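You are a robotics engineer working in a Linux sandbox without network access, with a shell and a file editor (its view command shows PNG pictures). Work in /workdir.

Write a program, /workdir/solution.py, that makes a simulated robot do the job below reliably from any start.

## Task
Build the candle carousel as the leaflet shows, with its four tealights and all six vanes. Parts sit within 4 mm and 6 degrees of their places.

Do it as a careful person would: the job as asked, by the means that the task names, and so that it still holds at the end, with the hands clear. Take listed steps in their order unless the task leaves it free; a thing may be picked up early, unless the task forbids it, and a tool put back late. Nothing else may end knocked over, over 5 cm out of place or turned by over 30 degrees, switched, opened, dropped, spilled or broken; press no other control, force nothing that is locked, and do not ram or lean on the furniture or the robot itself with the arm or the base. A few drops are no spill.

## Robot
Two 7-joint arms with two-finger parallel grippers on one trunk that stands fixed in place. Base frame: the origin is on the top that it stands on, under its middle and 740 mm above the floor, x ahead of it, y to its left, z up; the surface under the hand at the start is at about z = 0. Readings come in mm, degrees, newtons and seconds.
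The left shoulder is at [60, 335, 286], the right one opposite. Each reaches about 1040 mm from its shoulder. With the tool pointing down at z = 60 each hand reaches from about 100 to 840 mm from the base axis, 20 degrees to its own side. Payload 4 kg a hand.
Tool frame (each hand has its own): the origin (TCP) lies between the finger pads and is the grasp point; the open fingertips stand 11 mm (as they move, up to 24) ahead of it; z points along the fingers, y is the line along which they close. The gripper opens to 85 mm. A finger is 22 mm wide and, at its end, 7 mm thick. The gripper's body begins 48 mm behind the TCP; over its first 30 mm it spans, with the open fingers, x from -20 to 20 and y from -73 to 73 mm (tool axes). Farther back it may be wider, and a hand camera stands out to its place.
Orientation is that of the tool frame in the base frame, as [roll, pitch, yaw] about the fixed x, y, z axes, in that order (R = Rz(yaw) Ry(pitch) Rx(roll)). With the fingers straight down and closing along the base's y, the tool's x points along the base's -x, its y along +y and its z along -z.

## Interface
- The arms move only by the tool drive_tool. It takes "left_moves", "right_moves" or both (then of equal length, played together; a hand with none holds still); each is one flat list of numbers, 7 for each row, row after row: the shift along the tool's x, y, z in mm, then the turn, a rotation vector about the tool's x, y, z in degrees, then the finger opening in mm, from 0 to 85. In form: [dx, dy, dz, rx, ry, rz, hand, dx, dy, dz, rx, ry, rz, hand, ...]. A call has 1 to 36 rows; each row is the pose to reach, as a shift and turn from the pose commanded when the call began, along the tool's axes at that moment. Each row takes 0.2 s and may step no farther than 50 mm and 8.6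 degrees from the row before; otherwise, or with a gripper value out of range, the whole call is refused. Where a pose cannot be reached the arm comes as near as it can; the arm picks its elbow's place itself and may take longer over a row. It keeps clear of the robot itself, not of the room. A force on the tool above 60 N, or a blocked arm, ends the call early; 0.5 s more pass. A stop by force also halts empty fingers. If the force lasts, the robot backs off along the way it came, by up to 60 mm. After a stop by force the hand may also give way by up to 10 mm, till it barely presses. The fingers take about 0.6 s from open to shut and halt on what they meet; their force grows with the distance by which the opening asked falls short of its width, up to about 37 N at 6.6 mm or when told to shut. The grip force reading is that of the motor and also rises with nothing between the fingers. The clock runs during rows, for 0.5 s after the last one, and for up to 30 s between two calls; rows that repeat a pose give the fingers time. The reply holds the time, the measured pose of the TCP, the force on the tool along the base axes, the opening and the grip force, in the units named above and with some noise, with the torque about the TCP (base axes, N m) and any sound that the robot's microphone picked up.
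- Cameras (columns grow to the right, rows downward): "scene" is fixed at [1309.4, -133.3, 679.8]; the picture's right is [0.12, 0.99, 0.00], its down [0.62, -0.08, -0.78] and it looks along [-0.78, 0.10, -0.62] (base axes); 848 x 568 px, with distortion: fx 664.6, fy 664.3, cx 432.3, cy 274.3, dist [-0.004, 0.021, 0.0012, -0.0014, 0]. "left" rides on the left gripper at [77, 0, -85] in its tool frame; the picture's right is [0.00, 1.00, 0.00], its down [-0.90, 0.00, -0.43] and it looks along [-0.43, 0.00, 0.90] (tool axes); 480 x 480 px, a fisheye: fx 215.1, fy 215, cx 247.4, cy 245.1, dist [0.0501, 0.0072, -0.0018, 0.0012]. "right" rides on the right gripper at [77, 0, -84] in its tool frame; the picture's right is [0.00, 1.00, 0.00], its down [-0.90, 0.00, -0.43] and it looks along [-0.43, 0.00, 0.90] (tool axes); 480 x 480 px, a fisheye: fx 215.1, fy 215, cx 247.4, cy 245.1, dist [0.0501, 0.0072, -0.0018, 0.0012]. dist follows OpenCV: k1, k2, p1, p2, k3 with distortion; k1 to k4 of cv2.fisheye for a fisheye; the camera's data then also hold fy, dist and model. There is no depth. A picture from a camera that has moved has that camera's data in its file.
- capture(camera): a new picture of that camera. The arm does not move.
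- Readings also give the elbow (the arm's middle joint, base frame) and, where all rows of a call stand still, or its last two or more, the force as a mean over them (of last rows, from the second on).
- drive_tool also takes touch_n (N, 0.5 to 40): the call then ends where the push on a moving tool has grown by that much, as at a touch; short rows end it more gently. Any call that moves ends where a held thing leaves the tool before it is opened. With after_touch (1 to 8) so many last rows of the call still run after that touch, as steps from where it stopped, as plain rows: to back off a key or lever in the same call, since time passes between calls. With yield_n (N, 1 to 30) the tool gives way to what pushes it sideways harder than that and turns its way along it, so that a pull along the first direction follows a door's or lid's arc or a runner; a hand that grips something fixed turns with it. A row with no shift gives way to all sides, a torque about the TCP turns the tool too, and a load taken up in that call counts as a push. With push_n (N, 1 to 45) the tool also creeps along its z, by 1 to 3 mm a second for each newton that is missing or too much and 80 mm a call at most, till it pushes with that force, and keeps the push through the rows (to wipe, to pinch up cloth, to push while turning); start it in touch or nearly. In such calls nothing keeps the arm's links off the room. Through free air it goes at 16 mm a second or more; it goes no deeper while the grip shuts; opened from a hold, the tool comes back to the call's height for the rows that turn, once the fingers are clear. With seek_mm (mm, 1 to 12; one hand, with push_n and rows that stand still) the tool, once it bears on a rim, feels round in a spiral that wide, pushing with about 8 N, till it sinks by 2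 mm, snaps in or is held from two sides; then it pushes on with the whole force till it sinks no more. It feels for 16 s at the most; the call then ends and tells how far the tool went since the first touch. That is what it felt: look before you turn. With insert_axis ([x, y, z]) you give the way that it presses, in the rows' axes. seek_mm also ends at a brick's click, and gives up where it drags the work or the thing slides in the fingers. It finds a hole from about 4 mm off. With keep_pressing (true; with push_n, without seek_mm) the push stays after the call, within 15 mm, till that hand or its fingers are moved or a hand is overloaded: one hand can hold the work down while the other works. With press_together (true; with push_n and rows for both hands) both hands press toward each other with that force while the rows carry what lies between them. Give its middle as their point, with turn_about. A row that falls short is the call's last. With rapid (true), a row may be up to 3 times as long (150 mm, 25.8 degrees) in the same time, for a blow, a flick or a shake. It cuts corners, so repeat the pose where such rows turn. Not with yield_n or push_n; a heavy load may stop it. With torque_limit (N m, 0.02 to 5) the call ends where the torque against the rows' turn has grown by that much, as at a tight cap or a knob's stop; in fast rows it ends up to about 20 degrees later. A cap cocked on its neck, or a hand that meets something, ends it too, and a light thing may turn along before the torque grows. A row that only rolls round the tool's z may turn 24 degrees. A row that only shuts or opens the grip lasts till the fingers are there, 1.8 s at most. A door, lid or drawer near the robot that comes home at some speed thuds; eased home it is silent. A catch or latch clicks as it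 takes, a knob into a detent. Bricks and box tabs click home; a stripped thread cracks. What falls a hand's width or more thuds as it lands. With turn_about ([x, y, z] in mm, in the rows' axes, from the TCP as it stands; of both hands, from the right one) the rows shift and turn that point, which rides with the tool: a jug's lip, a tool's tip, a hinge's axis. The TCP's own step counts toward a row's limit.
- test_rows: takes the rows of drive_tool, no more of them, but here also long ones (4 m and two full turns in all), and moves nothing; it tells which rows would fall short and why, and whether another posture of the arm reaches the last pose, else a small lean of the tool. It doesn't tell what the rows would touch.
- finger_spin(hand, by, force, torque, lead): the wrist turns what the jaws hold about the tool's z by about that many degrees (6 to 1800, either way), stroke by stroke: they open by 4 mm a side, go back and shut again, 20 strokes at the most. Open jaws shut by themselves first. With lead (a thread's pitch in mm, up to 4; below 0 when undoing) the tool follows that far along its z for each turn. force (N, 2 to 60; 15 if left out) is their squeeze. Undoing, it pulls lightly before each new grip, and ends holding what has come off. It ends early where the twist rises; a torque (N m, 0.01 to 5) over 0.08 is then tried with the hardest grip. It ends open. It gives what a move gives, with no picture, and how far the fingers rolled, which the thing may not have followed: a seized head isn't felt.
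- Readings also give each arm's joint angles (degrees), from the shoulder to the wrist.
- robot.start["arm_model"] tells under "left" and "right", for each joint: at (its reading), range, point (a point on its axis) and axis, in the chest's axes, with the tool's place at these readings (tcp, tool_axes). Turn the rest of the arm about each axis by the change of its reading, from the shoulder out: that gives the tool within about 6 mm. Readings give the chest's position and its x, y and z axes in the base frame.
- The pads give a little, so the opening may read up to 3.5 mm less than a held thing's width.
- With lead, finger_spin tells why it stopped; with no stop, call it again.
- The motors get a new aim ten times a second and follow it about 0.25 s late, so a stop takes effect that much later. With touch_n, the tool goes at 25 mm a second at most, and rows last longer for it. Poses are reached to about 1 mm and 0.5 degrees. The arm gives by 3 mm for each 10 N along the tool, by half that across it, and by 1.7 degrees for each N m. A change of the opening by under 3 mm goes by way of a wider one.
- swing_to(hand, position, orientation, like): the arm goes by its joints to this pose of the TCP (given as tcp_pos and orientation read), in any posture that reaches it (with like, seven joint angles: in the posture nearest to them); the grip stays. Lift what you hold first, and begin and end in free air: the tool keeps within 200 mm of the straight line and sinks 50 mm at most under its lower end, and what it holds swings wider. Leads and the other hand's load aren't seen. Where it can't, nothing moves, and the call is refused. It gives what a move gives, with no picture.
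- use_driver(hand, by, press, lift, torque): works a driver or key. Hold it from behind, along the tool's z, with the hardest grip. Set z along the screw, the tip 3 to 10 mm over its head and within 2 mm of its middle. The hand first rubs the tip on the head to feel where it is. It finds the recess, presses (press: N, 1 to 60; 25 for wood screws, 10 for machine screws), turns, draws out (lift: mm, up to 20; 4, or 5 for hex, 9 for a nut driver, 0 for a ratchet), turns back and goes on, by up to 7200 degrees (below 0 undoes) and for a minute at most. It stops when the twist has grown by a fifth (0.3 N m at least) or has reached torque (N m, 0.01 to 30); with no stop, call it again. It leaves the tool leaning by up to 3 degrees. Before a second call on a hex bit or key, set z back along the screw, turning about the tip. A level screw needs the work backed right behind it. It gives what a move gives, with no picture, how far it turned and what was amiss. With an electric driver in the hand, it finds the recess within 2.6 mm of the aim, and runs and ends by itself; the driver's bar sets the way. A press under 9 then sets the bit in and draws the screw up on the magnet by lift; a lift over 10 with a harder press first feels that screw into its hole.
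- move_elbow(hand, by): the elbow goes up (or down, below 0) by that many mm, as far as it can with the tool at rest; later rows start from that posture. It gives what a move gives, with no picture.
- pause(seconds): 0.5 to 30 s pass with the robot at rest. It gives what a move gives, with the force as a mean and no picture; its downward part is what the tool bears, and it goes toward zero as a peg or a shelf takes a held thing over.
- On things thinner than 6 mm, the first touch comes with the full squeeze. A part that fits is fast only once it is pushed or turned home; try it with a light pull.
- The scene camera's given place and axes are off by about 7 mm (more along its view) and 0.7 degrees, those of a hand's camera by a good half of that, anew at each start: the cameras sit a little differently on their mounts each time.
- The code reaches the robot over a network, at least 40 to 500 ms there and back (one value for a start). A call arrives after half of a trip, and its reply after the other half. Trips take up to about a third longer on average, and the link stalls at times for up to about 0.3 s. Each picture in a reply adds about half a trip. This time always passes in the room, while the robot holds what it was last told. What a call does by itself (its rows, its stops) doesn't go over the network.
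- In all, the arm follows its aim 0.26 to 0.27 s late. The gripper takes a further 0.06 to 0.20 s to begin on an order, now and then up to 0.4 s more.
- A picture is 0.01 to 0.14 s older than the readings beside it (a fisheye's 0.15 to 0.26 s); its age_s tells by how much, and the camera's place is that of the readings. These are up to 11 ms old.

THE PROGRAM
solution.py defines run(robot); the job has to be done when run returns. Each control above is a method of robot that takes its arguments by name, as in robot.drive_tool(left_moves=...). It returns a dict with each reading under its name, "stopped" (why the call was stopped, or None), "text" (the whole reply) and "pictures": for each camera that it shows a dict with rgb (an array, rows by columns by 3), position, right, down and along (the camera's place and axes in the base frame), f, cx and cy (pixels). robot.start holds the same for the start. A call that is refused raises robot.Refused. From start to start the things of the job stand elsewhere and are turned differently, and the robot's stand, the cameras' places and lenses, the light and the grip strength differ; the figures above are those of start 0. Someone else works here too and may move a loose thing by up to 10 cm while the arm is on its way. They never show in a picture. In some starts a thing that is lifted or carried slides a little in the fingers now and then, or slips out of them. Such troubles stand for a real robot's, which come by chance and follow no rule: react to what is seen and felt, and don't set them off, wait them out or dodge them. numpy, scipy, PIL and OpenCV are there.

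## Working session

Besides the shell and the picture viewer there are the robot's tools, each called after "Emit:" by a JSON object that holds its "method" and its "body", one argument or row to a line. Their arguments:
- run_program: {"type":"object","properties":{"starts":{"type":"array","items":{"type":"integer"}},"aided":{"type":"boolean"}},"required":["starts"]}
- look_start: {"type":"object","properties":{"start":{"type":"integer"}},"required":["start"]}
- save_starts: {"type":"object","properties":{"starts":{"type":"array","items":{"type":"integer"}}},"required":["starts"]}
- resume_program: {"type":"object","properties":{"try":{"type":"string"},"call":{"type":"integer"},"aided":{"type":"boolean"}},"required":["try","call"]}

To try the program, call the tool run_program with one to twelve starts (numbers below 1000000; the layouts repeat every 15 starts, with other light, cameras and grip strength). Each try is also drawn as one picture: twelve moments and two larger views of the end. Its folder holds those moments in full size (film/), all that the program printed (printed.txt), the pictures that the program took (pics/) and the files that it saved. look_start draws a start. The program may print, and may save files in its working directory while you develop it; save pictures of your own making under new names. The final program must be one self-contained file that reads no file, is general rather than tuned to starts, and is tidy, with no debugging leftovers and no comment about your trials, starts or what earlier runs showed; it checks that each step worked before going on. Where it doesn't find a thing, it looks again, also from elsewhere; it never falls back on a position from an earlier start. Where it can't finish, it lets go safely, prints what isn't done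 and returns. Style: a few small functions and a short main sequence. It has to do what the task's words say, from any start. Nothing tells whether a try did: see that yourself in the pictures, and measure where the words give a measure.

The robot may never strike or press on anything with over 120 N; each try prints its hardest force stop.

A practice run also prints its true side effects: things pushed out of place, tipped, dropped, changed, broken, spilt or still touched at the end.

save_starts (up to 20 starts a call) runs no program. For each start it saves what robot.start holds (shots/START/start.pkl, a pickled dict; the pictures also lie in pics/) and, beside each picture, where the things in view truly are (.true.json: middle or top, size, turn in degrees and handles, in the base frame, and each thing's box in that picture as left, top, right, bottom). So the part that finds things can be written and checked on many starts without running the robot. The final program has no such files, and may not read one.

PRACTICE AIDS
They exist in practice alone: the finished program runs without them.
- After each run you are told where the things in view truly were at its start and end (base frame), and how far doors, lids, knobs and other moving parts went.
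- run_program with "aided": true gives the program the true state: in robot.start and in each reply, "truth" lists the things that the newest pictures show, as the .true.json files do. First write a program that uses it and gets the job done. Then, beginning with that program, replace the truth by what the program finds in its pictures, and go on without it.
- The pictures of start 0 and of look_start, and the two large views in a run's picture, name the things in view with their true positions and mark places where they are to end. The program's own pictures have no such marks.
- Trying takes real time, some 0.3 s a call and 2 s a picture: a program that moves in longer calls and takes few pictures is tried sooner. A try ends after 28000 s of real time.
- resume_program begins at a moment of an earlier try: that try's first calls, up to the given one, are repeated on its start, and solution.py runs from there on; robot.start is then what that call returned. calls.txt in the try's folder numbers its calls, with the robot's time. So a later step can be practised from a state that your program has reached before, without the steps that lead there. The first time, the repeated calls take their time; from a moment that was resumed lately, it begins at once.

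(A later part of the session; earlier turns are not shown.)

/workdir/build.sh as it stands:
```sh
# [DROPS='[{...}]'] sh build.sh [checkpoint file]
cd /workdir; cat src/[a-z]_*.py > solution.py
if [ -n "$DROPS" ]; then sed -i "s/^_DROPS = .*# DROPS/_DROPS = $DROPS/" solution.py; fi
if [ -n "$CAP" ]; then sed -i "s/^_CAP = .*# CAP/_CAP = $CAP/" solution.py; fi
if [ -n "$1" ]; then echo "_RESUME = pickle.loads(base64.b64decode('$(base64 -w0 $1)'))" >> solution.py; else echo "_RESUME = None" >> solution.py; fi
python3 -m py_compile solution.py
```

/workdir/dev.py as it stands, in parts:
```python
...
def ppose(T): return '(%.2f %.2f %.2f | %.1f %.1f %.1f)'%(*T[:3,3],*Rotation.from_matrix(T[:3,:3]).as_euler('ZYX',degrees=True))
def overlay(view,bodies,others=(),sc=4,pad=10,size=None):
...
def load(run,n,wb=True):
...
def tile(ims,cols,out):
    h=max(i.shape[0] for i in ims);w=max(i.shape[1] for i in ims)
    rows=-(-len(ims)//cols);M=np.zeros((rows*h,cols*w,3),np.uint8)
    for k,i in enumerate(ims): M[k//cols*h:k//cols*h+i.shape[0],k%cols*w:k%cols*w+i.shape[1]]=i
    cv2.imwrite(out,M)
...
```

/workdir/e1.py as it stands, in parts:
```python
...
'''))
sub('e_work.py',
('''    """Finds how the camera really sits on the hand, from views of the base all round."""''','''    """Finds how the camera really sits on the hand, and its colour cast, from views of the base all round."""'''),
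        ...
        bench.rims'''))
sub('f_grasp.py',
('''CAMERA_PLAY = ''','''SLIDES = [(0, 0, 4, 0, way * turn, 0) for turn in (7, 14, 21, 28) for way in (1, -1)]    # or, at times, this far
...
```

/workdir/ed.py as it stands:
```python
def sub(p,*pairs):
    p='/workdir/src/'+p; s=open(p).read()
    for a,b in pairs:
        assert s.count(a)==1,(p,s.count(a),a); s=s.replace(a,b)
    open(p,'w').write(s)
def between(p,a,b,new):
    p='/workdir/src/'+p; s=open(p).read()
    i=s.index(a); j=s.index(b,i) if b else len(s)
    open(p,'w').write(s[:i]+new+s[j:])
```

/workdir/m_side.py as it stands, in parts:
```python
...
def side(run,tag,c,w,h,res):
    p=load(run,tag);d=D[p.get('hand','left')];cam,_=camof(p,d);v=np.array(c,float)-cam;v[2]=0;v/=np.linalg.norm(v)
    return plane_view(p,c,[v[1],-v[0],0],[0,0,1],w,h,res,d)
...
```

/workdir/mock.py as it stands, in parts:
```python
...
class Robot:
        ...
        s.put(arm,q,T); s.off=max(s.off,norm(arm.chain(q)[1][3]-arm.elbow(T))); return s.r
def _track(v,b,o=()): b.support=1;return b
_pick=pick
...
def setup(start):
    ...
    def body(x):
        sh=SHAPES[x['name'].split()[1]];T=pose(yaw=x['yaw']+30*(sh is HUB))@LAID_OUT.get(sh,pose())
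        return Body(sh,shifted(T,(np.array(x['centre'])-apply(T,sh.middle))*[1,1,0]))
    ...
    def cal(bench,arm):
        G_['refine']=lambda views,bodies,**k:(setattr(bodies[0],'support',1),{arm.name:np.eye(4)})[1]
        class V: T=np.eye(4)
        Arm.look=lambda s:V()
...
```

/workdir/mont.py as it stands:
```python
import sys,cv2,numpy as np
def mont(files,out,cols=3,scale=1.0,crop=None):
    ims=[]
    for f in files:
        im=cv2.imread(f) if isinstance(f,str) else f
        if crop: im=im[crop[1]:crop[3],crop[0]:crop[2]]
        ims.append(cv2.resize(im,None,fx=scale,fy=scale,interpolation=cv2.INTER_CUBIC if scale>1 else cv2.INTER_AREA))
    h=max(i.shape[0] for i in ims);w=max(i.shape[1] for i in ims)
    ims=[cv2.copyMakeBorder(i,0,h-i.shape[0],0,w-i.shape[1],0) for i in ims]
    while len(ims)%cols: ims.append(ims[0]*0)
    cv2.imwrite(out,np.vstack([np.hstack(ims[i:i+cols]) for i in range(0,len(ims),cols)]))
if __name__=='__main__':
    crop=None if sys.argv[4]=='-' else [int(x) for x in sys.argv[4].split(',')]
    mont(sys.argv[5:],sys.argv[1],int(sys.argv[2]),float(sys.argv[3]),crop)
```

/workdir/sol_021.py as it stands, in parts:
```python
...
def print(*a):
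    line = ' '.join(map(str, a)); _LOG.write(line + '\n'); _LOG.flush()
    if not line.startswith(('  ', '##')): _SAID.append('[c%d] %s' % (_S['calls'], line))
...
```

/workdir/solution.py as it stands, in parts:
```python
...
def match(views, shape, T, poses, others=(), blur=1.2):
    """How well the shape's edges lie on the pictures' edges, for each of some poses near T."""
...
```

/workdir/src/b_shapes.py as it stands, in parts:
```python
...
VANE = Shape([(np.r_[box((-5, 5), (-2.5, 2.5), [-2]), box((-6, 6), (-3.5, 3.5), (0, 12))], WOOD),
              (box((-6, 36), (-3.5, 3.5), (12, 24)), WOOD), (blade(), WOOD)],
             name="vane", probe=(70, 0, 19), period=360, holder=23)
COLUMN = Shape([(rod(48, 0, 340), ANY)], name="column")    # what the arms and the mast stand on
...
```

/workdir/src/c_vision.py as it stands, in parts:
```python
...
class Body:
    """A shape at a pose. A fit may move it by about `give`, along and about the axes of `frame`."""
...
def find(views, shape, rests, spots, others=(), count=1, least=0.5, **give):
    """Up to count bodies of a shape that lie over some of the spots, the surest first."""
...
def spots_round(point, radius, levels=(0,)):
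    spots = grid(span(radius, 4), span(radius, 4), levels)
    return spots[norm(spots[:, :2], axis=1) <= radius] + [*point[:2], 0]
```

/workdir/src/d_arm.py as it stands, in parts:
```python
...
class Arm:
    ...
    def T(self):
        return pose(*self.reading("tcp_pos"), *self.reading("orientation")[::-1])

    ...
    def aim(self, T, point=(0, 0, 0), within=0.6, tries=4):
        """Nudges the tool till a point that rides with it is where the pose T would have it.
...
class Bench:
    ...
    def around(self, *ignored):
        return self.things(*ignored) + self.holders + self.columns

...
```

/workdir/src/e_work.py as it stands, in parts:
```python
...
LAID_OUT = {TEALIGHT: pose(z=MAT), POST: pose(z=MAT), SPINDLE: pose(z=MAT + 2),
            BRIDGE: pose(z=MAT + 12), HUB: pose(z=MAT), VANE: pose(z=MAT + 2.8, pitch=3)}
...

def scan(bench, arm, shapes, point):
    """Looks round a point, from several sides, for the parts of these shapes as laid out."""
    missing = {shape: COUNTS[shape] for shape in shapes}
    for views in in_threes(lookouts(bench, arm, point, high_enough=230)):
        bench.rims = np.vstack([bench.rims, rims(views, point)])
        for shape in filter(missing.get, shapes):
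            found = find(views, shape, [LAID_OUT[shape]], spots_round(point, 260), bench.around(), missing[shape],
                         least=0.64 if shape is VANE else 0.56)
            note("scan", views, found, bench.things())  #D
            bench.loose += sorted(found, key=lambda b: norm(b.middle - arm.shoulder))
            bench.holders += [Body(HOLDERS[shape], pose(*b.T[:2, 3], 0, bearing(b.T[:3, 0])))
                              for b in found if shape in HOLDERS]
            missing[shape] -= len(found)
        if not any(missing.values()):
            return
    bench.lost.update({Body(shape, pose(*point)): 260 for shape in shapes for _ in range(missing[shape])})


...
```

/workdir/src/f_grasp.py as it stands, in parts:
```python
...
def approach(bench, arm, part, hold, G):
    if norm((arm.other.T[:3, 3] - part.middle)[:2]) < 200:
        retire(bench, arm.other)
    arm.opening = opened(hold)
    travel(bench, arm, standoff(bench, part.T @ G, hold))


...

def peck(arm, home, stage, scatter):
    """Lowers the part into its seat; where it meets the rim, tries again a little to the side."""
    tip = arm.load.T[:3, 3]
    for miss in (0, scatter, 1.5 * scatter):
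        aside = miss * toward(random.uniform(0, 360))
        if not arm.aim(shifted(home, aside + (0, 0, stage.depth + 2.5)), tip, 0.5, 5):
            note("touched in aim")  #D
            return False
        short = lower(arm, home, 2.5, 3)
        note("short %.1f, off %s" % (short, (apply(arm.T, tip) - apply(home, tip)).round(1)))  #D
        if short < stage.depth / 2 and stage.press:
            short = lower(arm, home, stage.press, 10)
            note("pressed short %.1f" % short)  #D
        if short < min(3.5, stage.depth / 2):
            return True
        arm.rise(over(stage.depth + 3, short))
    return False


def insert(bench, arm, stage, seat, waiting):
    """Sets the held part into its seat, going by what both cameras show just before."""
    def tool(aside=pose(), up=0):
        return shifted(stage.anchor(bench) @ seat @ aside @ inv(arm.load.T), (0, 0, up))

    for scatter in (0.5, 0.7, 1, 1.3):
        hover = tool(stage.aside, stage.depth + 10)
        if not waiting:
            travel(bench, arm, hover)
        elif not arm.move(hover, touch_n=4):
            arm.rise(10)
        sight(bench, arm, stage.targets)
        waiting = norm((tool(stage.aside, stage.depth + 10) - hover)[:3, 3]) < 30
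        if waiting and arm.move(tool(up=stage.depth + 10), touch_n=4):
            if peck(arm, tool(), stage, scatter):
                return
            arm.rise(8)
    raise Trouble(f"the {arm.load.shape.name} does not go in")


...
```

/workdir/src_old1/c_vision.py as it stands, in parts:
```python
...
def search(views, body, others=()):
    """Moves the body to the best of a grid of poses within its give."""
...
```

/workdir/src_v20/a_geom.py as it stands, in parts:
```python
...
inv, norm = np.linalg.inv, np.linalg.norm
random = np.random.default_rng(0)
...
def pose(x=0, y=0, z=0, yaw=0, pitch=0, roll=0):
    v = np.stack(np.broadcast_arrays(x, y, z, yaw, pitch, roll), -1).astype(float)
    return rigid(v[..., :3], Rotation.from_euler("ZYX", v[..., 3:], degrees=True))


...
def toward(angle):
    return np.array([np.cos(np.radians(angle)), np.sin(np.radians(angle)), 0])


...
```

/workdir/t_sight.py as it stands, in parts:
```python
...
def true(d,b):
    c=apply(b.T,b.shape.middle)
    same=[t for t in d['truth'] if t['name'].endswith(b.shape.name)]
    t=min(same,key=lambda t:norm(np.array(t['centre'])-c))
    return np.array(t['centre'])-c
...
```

```bash
cd /workdir && cp sol_021.py solution.py && cat > bias.py <<'E'
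import sys,re,glob,numpy as np
name=sys.argv[1]
for pat in sys.argv[2:]:
  for f in sorted(glob.glob('runs/%s*/log.txt'%pat)):
    L=open(f).read().split('\n');out=[];head=0;fresh=True
    for i,l in enumerate(L):
        m=re.match(r'  c\d+ \S+ (\w) .* p\[(.*?)\] o\[(.*?)\]',l)
        if m: head=float(m.group(3).split()[0]);lean=float(m.group(3).split()[1]);tcp=np.array(m.group(2).split(),float)
        if 'pre-grasp' in l: fresh=True
        m=re.match(r'## sight \[n\d+\] \| %s \((.*?) \| (.*?)\) s(\S+)(.*) was \((.*?) \| (.*?)\)'%name,l)
        if m and fresh:
            fresh=False
            e=np.array(m.group(1).split(),float);w=np.array(m.group(5).split(),float)
            c,s=np.cos(np.radians(head)),np.sin(np.radians(head));R=np.array([[c,s],[-s,c]])
            t=re.match(r' TRUE d\[(.*?)\]',m.group(4));t=(R@np.array(t.group(1).split(),float)[:2]).round(1) if t else ''
            sh=next((x for x in L[i+1:] if x.startswith('## short')),'## short 0, off [0 0 0]');o=np.array(re.search(r'\[(.*)\]',sh).group(1).split(),float)
            out.append('h%4d l%3d shift%s y%4.1f true%s -> %s off%s'%(head,lean,(R@(e-w)[:2]).round(1),(R@(e-tcp)[:2])[1],t,'MISS' if float(sh.split()[2][:-1])>7 else 'hit ',(R@o[:2]).round(1)))
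    if out: print(f[5:-8],' | '.join(out[:2]))
E
python3 bias.py post 016 018 019 020 021
```

```text
016_start10 h-108 l-19 shift[ 1.8 -0.4] y-0.6 true[-1.6 -0.1] -> hit  off[0.2 0.5] | h-138 l-19 shift[ 1.2 -0.1] y 0.1 true[ 0.  -0.4] -> hit  off[-0.8  0. ]
016_start13 h-119 l-10 shift[ 2.  -0.8] y-1.9 true[-1.2  1.1] -> hit  off[-0.1  0.3] | h   1 l-14 shift[-0.4  0.1] y-0.3 true[0.2 0.3] -> hit  off[-0.2 -0.3]
016_start14 h  23 l  0 shift[-2.4  2. ] y 1.5 true[-0.9 -1.8] -> hit  off[ 0.4 -0.4] | h-111 l 10 shift[-5.6 -2. ] y-1.7 true[2.5 1.4] -> hit  off[-1.   0.4]
016_start2 h-137 l -5 shift[0.1 0.6] y-0.0 true[0. 0.] -> MISS off[0.1 0. ] | h  -3 l -4 shift[0.5 0.2] y 0.4 true[-1.1 -0.4] -> hit  off[-0.1 -0.1]
016_start3 h  12 l-14 shift[-7.4  2.5] y 2.1 true[ 0.3 -1.5] -> hit  off[0.4 0.2] | h-108 l-24 shift[-0.2 -1.2] y-1.6 true[0.7 0.9] -> MISS off[0. 0.]
016_start5 h-132 l-20 shift[4.5 1. ] y 0.6 true[-1.1 -1.2] -> hit  off[-0.2  0.4] | h   3 l-24 shift[ 1.4 -1.1] y-0.8 true[0.1 1. ] -> hit  off[-0.3  0. ]
016_start7 h   2 l -5 shift[ 1.5 -1.9] y-0.8 true[-1.1  1.1] -> MISS off[ 0.8 -0. ]
016_start8 h-140 l  4 shift[ 1.8 -1.5] y-1.6 true[-0.2  1.5] -> hit  off[0.5 0.6] | h   9 l  0 shift[-3.8  0.5] y 0.8 true[ 0.9 -1. ] -> hit  off[1.7 0.7]
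018_start103 h   0 l-15 shift[2.1 0.4] y-0.3 true[-1.4 -1. ] -> hit  off[ 0.5 -0.1] | h-104 l-10 shift[ 1.1 -0. ] y 0.2 true[-0.4 -0.6] -> hit  off[-0.3 -0.2]
018_start108 h  -3 l-15 shift[ 1.9 -1.7] y-0.6 true[-0.7  0.7] -> hit  off[-0.3 -0.2] | h  -4 l-20 shift[ 2.9 -1.6] y-0.7 true[-0.4  0.4] -> MISS off[0.6 0.4]
018_start109 h-133 l -4 shift[-0.3  0.1] y 0.1 true[-0.4 -0.4] -> hit  off[0.  0.4] | h-133 l  5 shift[-2.7  0.5] y 0.8 true[ 0.6 -0.4] -> hit  off[-0.3  0. ]
018_start111 h-118 l-14 shift[-2.2  0.4] y 0.4 true[ 1.1 -0.1] -> hit  off[ 0.4 -0.1] | h   1 l-14 shift[1.8 2.4] y 2.4 true[ 0.2 -1.7] -> hit  off[0.4 0.1]
018_start114 h  -2 l-20 shift[3.6 0.4] y 1.7 true[0.1 0.4] -> hit  off[ 0.1 -0.1] | h  -2 l-25 shift[ 4.2 -0.3] y 0.9 true[0. 0.] -> hit  off[0.1 0.4]
018_start116 h-134 l -5 shift[ 1.2 -0.9] y-2.6 true[-0.1  1.3] -> hit  off[ 0.3 -0.3] | h-134 l  5 shift[2.3 1. ] y-0.8 true[0.3 0.8] -> hit  off[-0.6 -0.1]
019_start100 h-109 l-19 shift[-2.   0.3] y 0.6 true[0.5 0.6] -> MISS off[-0.5  0.2] | h-139 l-20 shift[-1.6 -1. ] y-0.4 true[0.5 0.9] -> hit  off[-0.6 -0.2]
019_start101 h-134 l  5 shift[1.1 1.5] y 0.8 true[-0.1 -0.8] -> hit  off[ 0.1 -0.1] | h   3 l -5 shift[-0.2 -1. ] y-0.4 true[-0.3  0.8] -> hit  off[0.7 0.5]
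019_start105 h-110 l -9 shift[ 0.2 -0.3] y-0.3 true[-0.8  0.9] -> hit  off[0.2 0.5] | h   9 l-15 shift[-1.8 -0.5] y-0.9 true[-0.1  1.2] -> hit  off[0.  0.2]
019_start107 h-122 l -5 shift[3.9 1.3] y 1.1 true[-0.6 -0.4] -> hit  off[ 0.7 -0.2] | h  -2 l -4 shift[ 1.5 -0.4] y-0.7 true[-0.5  1.5] -> hit  off[-0.   0.4]
020_start120 h-126 l-69 shift[2.4 2.8] y 3.3 true[-0.  -1.3] -> hit  off[0.7 0.5] | h   9 l-15 shift[2.9 0.4] y 1.1 true[-1.2 -0.6] -> hit  off[0.4 0.5]
020_start126 h-117 l-14 shift[-2.2 -2. ] y-1.9 true[-0.3  0.8] -> hit  off[-0.5  0.4] | h   3 l-14 shift[-0.1 -0.2] y-0.1 true[0.5 0.5] -> MISS off[ 0.7 -0.5]
020_start134 h-126 l-25 shift[ 0.  -0.9] y-1.6 true[0.3 0.7] -> hit  off[-0.2 -0.2] | h   8 l-20 shift[1.8 1.3] y 1.2 true[-1.2 -1.5] -> hit  off[-0.5  0.5]
021_start210 h-110 l -9 shift[-2.3 -0.7] y-0.9 true -> hit  off[ 0.4 -0.8] | h   9 l-14 shift[-1.8  1.9] y 2.3 true -> MISS off[ 0.5 -0.3]
021_start212 h-122 l -5 shift[-3.9  1.9] y 1.7 true -> MISS off[ 0.1 -0.6] | h-136 l-10 shift[0.7 1.2] y 1.0 true -> hit  off[-0.1  0.3]
021_start214 h-118 l -5 shift[0.6 0.2] y-0.1 true -> MISS off[-0.4  0.1] | h   0 l -5 shift[0.3 1.5] y 2.1 true -> MISS off[0.2 0.2]
021_start216 h-116 l-14 shift[4.7 2. ] y 1.8 true -> hit  off[-0.3  0.5] | h   3 l-15 shift[ 0.8 -1.8] y-1.6 true -> MISS off[ 0.4 -0.1]
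021_start220 h-108 l-19 shift[-3.2 -0.8] y-0.0 true -> hit  off[ 0.8 -0.4] | h-138 l-19 shift[-0.1 -1. ] y-1.5 true -> hit  off[-0.   0.6]
021_start221 h-133 l -5 shift[1.4 1.4] y 1.2 true -> hit  off[-1.3  0.4] | h   1 l -5 shift[ 1.1 -0.3] y-0.8 true -> MISS off[-0.2 -0.3]
021_start222 h  14 l-10 shift[-13.6  -2.5] y-3.0 true -> hit  off[0.  0.4] | h   0 l-14 shift[-4.4 -1.2] y-1.4 true -> hit  off[ 0.4 -0.1]
021_start223 h-120 l-10 shift[-1.6 -0.5] y-1.6 true -> hit  off[-0.2 -0.5] | h   0 l-15 shift[4.1 1.8] y 2.1 true -> hit  off[-0.7  0.5]
021_start224 h-126 l-19 shift[2.9 1.4] y 1.0 true -> hit  off[0.4 0. ] | h   8 l-20 shift[ 3.1 -2.3] y-2.2 true -> MISS off[-0.7 -0.1]
```

```bash
cd /workdir && cat > bias2.py <<'E'
import sys,re,glob,numpy as np
from scipy.spatial.transform import Rotation as Ro
rows={}
for pat in sys.argv[1:]:
  for f in sorted(glob.glob('runs/%s*/log.txt'%pat)):
    for l in open(f):
        m=re.match(r'  c\d+ \S+ (\w) .* p\[(.*?)\] o\[(.*?)\]',l)
        if m: o=np.array(m.group(3).split(),float);tcp=np.array(m.group(2).split(),float)
        if not l.startswith('## sight') or 'TRUE' not in l: continue
        R=Ro.from_euler('ZYX',o,degrees=True).as_matrix()
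        P=re.findall(r'\| (\w+) \((.*?) \| (.*?)\) s(\S+) TRUE d\[(.*?)\]',l)
        if len(P)<2: continue
        name=P[0][0];e=np.array(P[0][1].split(),float);d=np.array(P[0][4].split(),float)
        tg=P[1] if name in('post','tealight','spindle') else P[2];db=np.array(tg[4].split(),float)
        if np.abs(d).max()>5 or np.abs(db).max()>5: continue
        H=Ro.from_euler('Z',o[0],degrees=True).as_matrix()
        rows.setdefault(name,[]).append([(R.T@(e-tcp))[1],*(-H.T@d)[:2],*(-H.T@db)[:2]])
np.set_printoptions(precision=2,suppress=True)
for k,v in rows.items():
    v=np.array(v);rms=lambda a:np.sqrt((a**2).mean())
    print('%9s n%3d origin-y rms %.2f | centre err x %.2f y %.2f | target err x %.2f y %.2f | relative x %.2f y %.2f | origin y - target y %.2f  mean rel %s'%(k,len(v),*(rms(v[:,i]) for i in range(5)),rms(v[:,1]-v[:,3]),rms(v[:,2]-v[:,4]),rms(v[:,0]-v[:,4]),(v[:,1:3]-v[:,3:5]).mean(0)))
E
python3 bias2.py 016 018 019 020
```

```text
 tealight n100 origin-y rms 0.48 | centre err x 0.72 y 0.63 | target err x 0.76 y 0.67 | relative x 0.49 y 0.61 | origin y - target y 0.44  mean rel [ 0.04 -0.05]
     post n 42 origin-y rms 1.06 | centre err x 0.79 y 0.97 | target err x 0.72 y 0.96 | relative x 0.66 y 0.57 | origin y - target y 0.53  mean rel [ 0.12 -0.  ]
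  spindle n 20 origin-y rms 0.79 | centre err x 0.72 y 0.80 | target err x 0.70 y 0.82 | relative x 0.66 y 0.43 | origin y - target y 0.39  mean rel [0.04 0.07]
   bridge n 40 origin-y rms 0.79 | centre err x 0.81 y 0.89 | target err x 0.70 y 0.87 | relative x 0.49 y 0.76 | origin y - target y 0.79  mean rel [0.2  0.31]
      hub n 20 origin-y rms 0.70 | centre err x 0.81 y 0.72 | target err x 1.02 y 1.16 | relative x 0.77 y 0.92 | origin y - target y 0.84  mean rel [-0.13  0.29]
     vane n 60 origin-y rms 0.46 | centre err x 0.85 y 0.56 | target err x 0.61 y 0.52 | relative x 0.84 y 0.46 | origin y - target y 0.36  mean rel [-0.36  0.01]
```

```bash
cd /workdir && python3 - <<'E'
from ed import *
sub('f_grasp.py',
('''def peck(arm, home, stage, scatter):
    """Lowers the part into its seat; where it meets the rim, tries again a little to the side."""
    tip = arm.load.T[:3, 3]
    for miss in (0, scatter, 1.5 * scatter):
        aside = miss * toward(random.uniform(0, 360))
        if not arm.aim(''','''def peck(arm, home, stage, attempt):
    """Lowers the part into its seat; where it meets the rim, tries further spots on a spiral."""
    tip = arm.load.T[:3, 3]
    for spot in (0, 2 * attempt + 1, 2 * attempt + 2):
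        aside = 0.6 * np.sqrt(spot) * toward(137.5 * spot)
        if not arm.aim('''),
('''    for scatter in (0.5, 0.7, 1, 1.3):
        hover''','''    for attempt in range(7):
        hover'''),
('peck(arm, tool(), stage, scatter)','peck(arm, tool(), stage, attempt)'),
('''    if norm((arm.other.T[:3, 3] - part.middle)[:2]) < 200:
        retire''','''    if len(arm.tried) > 1 or norm((arm.other.T[:3, 3] - part.middle)[:2]) < 200:
        retire'''))
E
cat t_scan.py; grep "^## scan" runs/021_start218/log.txt | cut -c1-200
```

```text
from dev import *
import sys,time,json,os
def truth(start):
    t=json.load(open(glob.glob('shots/%d/pics/*scene*.true.json'%(start%15))[0]));return t if isinstance(t,list) else t['things']
for run in sys.argv[1:]:
    st=int(run.split('start')[1]);tr=truth(st)
    cols=[Body(COLUMN,pose(*xy)) for xy in ((0,0),(60,335),(60,-335))]
    for f in sorted(glob.glob('runs/%s/n0[01]*.pkl'%run)):
        n=int(f[-7:-4]);d=load(run,n)
        if d["text"]!="scan" or not d["bodies"] or os.environ.get("ONLY",d["bodies"][0].shape.name)!=d["bodies"][0].shape.name: continue
        sh=d['bodies'][0].shape;t=time.time()
        pt=(700,-220) if sh in (TEALIGHT,VANE) else (250,220)
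        fs=find(d['views'],sh,[LAID_OUT[sh]],spots_round(pt,260),d['others']+cols,COUNTS[sh]+1,0.3)
        print(run,n,sh.name,'%.0fs'%(time.time()-t),end=' ')
        for b in fs:
            c=min((np.array(x['centre'])-b.middle for x in tr if x['name'].endswith(sh.name)),key=norm)
            print('%.2f%s'%(b.merit,'' if norm(c)<5 else '?' if norm(c)<15 else 'X'),end=' ')
        print()
## scan [n3] | hub (348.3 256.5 8.9 | 13.5 0.0 0.1) s0.95
## scan [n4] | bridge (404.9 173.1 21.1 | 42.9 -0.1 0.3) s0.92
## scan [n5] | spindle (244.8 133.0 11.0 | 0.0 -0.0 -0.0) s0.83
## scan [n6] | post (180.2 195.6 9.0 | 0.0 -0.0 -0.0) s0.81 | post (235.4 246.1 9.0 | 0.0 -0.0 -0.0) s0.75
## scan [n8] | tealight (645.5 -211.8 9.1 | 0.0 0.1 0.2) s0.91 | tealight (750.8 -119.6 9.0 | -0.0 -0.0 0.0) s0.90 | tealight (592.9 -257.8 9.0 | -0.0 -0.0 0.0) s0.86 | tealight (698.1 -166.1 9.0 | 0.
## scan [n9]
## scan [n10]
```

```bash
cd /workdir && cat > t218.py <<'E'
from dev import *
import sys,time,json
def truth(start):
    t=json.load(open(glob.glob('shots/%d/pics/*scene*.true.json'%(start%15))[0]));return t if isinstance(t,list) else t['things']
cols=[Body(COLUMN,pose(*xy)) for xy in ((0,0),(60,335),(60,-335))]
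run='021_start218';tr=truth(218)
for n in (9,10):
    d=load(run,n);t=time.time()
    fs=find(d['views'],VANE,[LAID_OUT[VANE]],spots_round((700,-220),260),d['others']+cols,7,0.3)
    print(n,'%.0fs'%(time.time()-t),['%.2f %.1f'%(b.merit,min(norm(np.array(x['centre'])-b.middle) for x in tr if x['name'].endswith('vane'))) for b in fs])
E
(OMP_NUM_THREADS=1 python3 t218.py > t218.out 2>&1 &) ; OMP_NUM_THREADS=1 timeout 560 python3 t_scan.py 021_start210 021_start212 021_start214; cat t218.out
```

```text
021_start210 3 hub 4s 0.96 
021_start210 4 bridge 12s 0.87 0.36X 
021_start210 5 spindle 9s 0.78 0.33X 
021_start210 6 post 7s 0.87 0.74 0.39X 
021_start210 8 tealight 4s 0.97 0.97 0.96 0.89 
021_start210 9 vane 19s 0.89 0.88 0.87 0.85 0.84 0.83 0.79X 
021_start212 3 hub 5s 0.97 
021_start212 4 bridge 9s 0.96 0.47X 
021_start212 5 spindle 8s 0.87 0.43X 
021_start212 6 post 7s 0.88 0.85 0.49X 
021_start212 8 tealight 4s 0.94 0.93 0.88 0.84 
021_start212 9 vane 20s 0.82 0.81 0.79 0.78 0.72 0.71 0.49X 
021_start214 3 hub 3s 0.96 
021_start214 4 bridge 12s 0.96 0.39X 
021_start214 5 spindle 10s 0.86 0.42X 
021_start214 6 post 8s 0.82 0.81 0.46X 
021_start214 8 tealight 4s 0.94 0.90 0.90 0.83 
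021_start214 9 vane 21s 0.87 0.84 0.77 0.77 0.74 0.72 0.58X 
9 22s ['0.87 1.9', '0.83 1.0', '0.80 1.5', '0.80 1.2', '0.79 1.3', '0.78 0.5', '0.63 273.9']
10 20s ['0.88 1.1', '0.85 0.8', '0.82 0.9', '0.79 0.6', '0.78 1.4', '0.76 0.3', '0.59 216.6']
```

```bash
cd /workdir && cat > t210.py <<'E'
from dev import *
cols=[Body(COLUMN,pose(*xy)) for xy in ((0,0),(60,335),(60,-335))]
d=load('021_start210',9)
fs=find(d['views'],VANE,[LAID_OUT[VANE]],spots_round((700,-220),260),d['others']+cols,7,0.3)
for b in fs: print('%.2f'%b.merit,ppose(b.T))
tile([overlay(v,fs[-1:],d['others'],size=420,pad=50) for v in d['views']],3,'v/a.png')
E
python3 t210.py
```

```text
0.89 (733.65 -246.10 11.79 | -35.1 3.0 -0.0)
0.88 (786.83 -171.13 11.79 | -35.3 3.0 -0.0)
0.87 (760.17 -208.47 11.80 | -35.2 3.0 -0.0)
0.85 (680.96 -320.08 11.84 | -35.5 3.1 -0.1)
0.84 (654.33 -357.49 11.66 | -35.5 2.9 0.2)
0.83 (707.43 -282.77 11.45 | -35.5 2.8 0.1)
0.77 (391.18 -191.29 11.80 | -41.8 3.0 -0.2)
```

View /workdir/v/a.png

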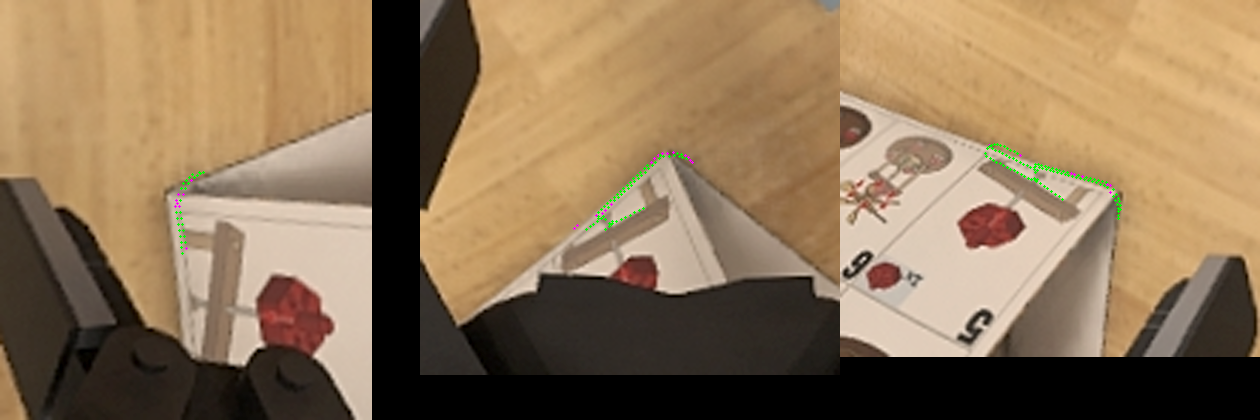

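```bash
cd /workdir && python3 - <<'E'
from ed import *
sub('e_work.py',
('''def scan(bench, arm, shapes, point):''','''def together(found, known):
    """The found bodies that lie with the others of their kind; the leaflet can pass for a part."""
    middles = [body.middle for body in found + known]
    return [body for body in found if norm(body.middle - np.median(middles, axis=0)) < 230]


def scan(bench, arm, shapes, point):'''),
('''            found = find(views, shape, [LAID_OUT[shape]], spots_round(point, 260), bench.around(), missing[shape],
                         least=0.64 if shape is VANE else 0.56)
''','''            found = find(views, shape, [LAID_OUT[shape]], spots_round(point, 260), bench.around(),
                         missing[shape] + 1, least=0.64 if shape is VANE else 0.56)
            found = together(found, [b for b in bench.loose if b.shape is shape])[:missing[shape]]
'''))
E
sed -i 's/        class V: T=np.eye(4)/        class V: T=np.eye(4); pixels=lambda *a:np.ones((1,3))/; s/^def _track(v,b,o=()): /def _track(v,b,o=(),l=()): /' mock.py
(OMP_NUM_THREADS=1 python3 mock.py 0 4 8 > m1.out 2>&1 &); OMP_NUM_THREADS=1 timeout 560 python3 t_scan.py 021_start216 021_start220 021_start221 021_start222 021_start223 021_start224; cat m1.out
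```

```text
021_start216 3 hub 4s 0.95 
021_start216 4 bridge 14s 0.82 0.37X 
021_start216 5 spindle 10s 0.77 0.35X 
021_start216 6 post 8s 0.73 0.70 0.43X 
021_start216 8 tealight 4s 0.94 0.92 0.89 0.88 
021_start216 9 vane 22s 0.85 0.84 0.81 0.80 0.78 0.74 0.52X 
021_start220 3 hub 4s 0.92 
021_start220 4 bridge 11s 0.82 0.33X 
021_start220 5 spindle 9s 0.77 0.36X 
021_start220 6 post 8s 0.68 0.68 0.38X 
021_start220 8 tealight 4s 0.96 0.93 0.92 0.91 
021_start220 9 vane 20s 0.90 0.88 0.88 0.85 0.84 0.81 0.74X 
021_start221 3 hub 5s 0.97 
021_start221 4 bridge 11s 0.96 0.49X 
021_start221 5 spindle 9s 0.83 0.50X 
021_start221 6 post 8s 0.84 0.80 0.57X 
021_start221 8 tealight 3s 0.98 0.97 0.96 0.93 
021_start221 9 vane 19s 0.91 0.88 0.84 0.82 0.82 0.80 0.67X 
021_start222 3 hub 3s 0.91 
021_start222 4 bridge 11s 0.78 0.32X 
021_start222 5 spindle 10s 0.79 
021_start222 6 post 8s 0.64 0.64 0.32X 
021_start222 8 tealight 4s 0.94 0.90 0.90 0.89 
021_start222 9 vane 21s 0.85 0.77 0.76 0.75 0.74 0.74 0.55X 
021_start223 3 hub 5s 0.97 
021_start223 4 bridge 12s 0.92 0.42X 
021_start223 5 spindle 8s 0.85 0.34X 
021_start223 6 post 7s 0.88 0.83 0.42X 
021_start223 8 tealight 3s 0.93 0.93 0.91 0.89 
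021_start223 9 vane 23s 0.79 0.76 0.74 0.74 0.74 0.70 0.52X 
021_start224 3 hub 4s 0.98 
021_start224 4 bridge 10s 0.97 0.42X 
021_start224 5 spindle 8s 0.85 0.41X 
021_start224 6 post 7s 0.82 0.81 0.46X 
021_start224 8 tealight 4s 0.87 0.85 0.81 0.76 
021_start224 9 vane 20s 0.81 0.80 0.79 0.79 0.78 0.73 0.58X 
0 15 15 rows 330 1890 strain 5 calls 257 elbows 30 off 11 swings 0 refused 0 astern,-j6,stray,j5,j1 [  0. -21.  99.  56.  82.] [] 50s
4 15 15 rows 320 1792 strain 8 calls 254 elbows 27 off 8 swings 0 refused 0 astern,-j6,stray,j5,j1 [  0. -27. 100.  42.  83.] [] 44s
8 15 15 rows 329 1860 strain 10 calls 256 elbows 29 off 16 swings 6 refused 0 astern,-j6,stray,j5,j1 [  0. -28.  99.  54. 171.] [] 38s
```

```bash
cd /workdir && rm -rf src_v21 && cp -r src src_v21 && CAP=4200 sh build.sh && wc -l solution.py && grep -c "def together" solution.py
```

```text
1741 solution.py
1
```

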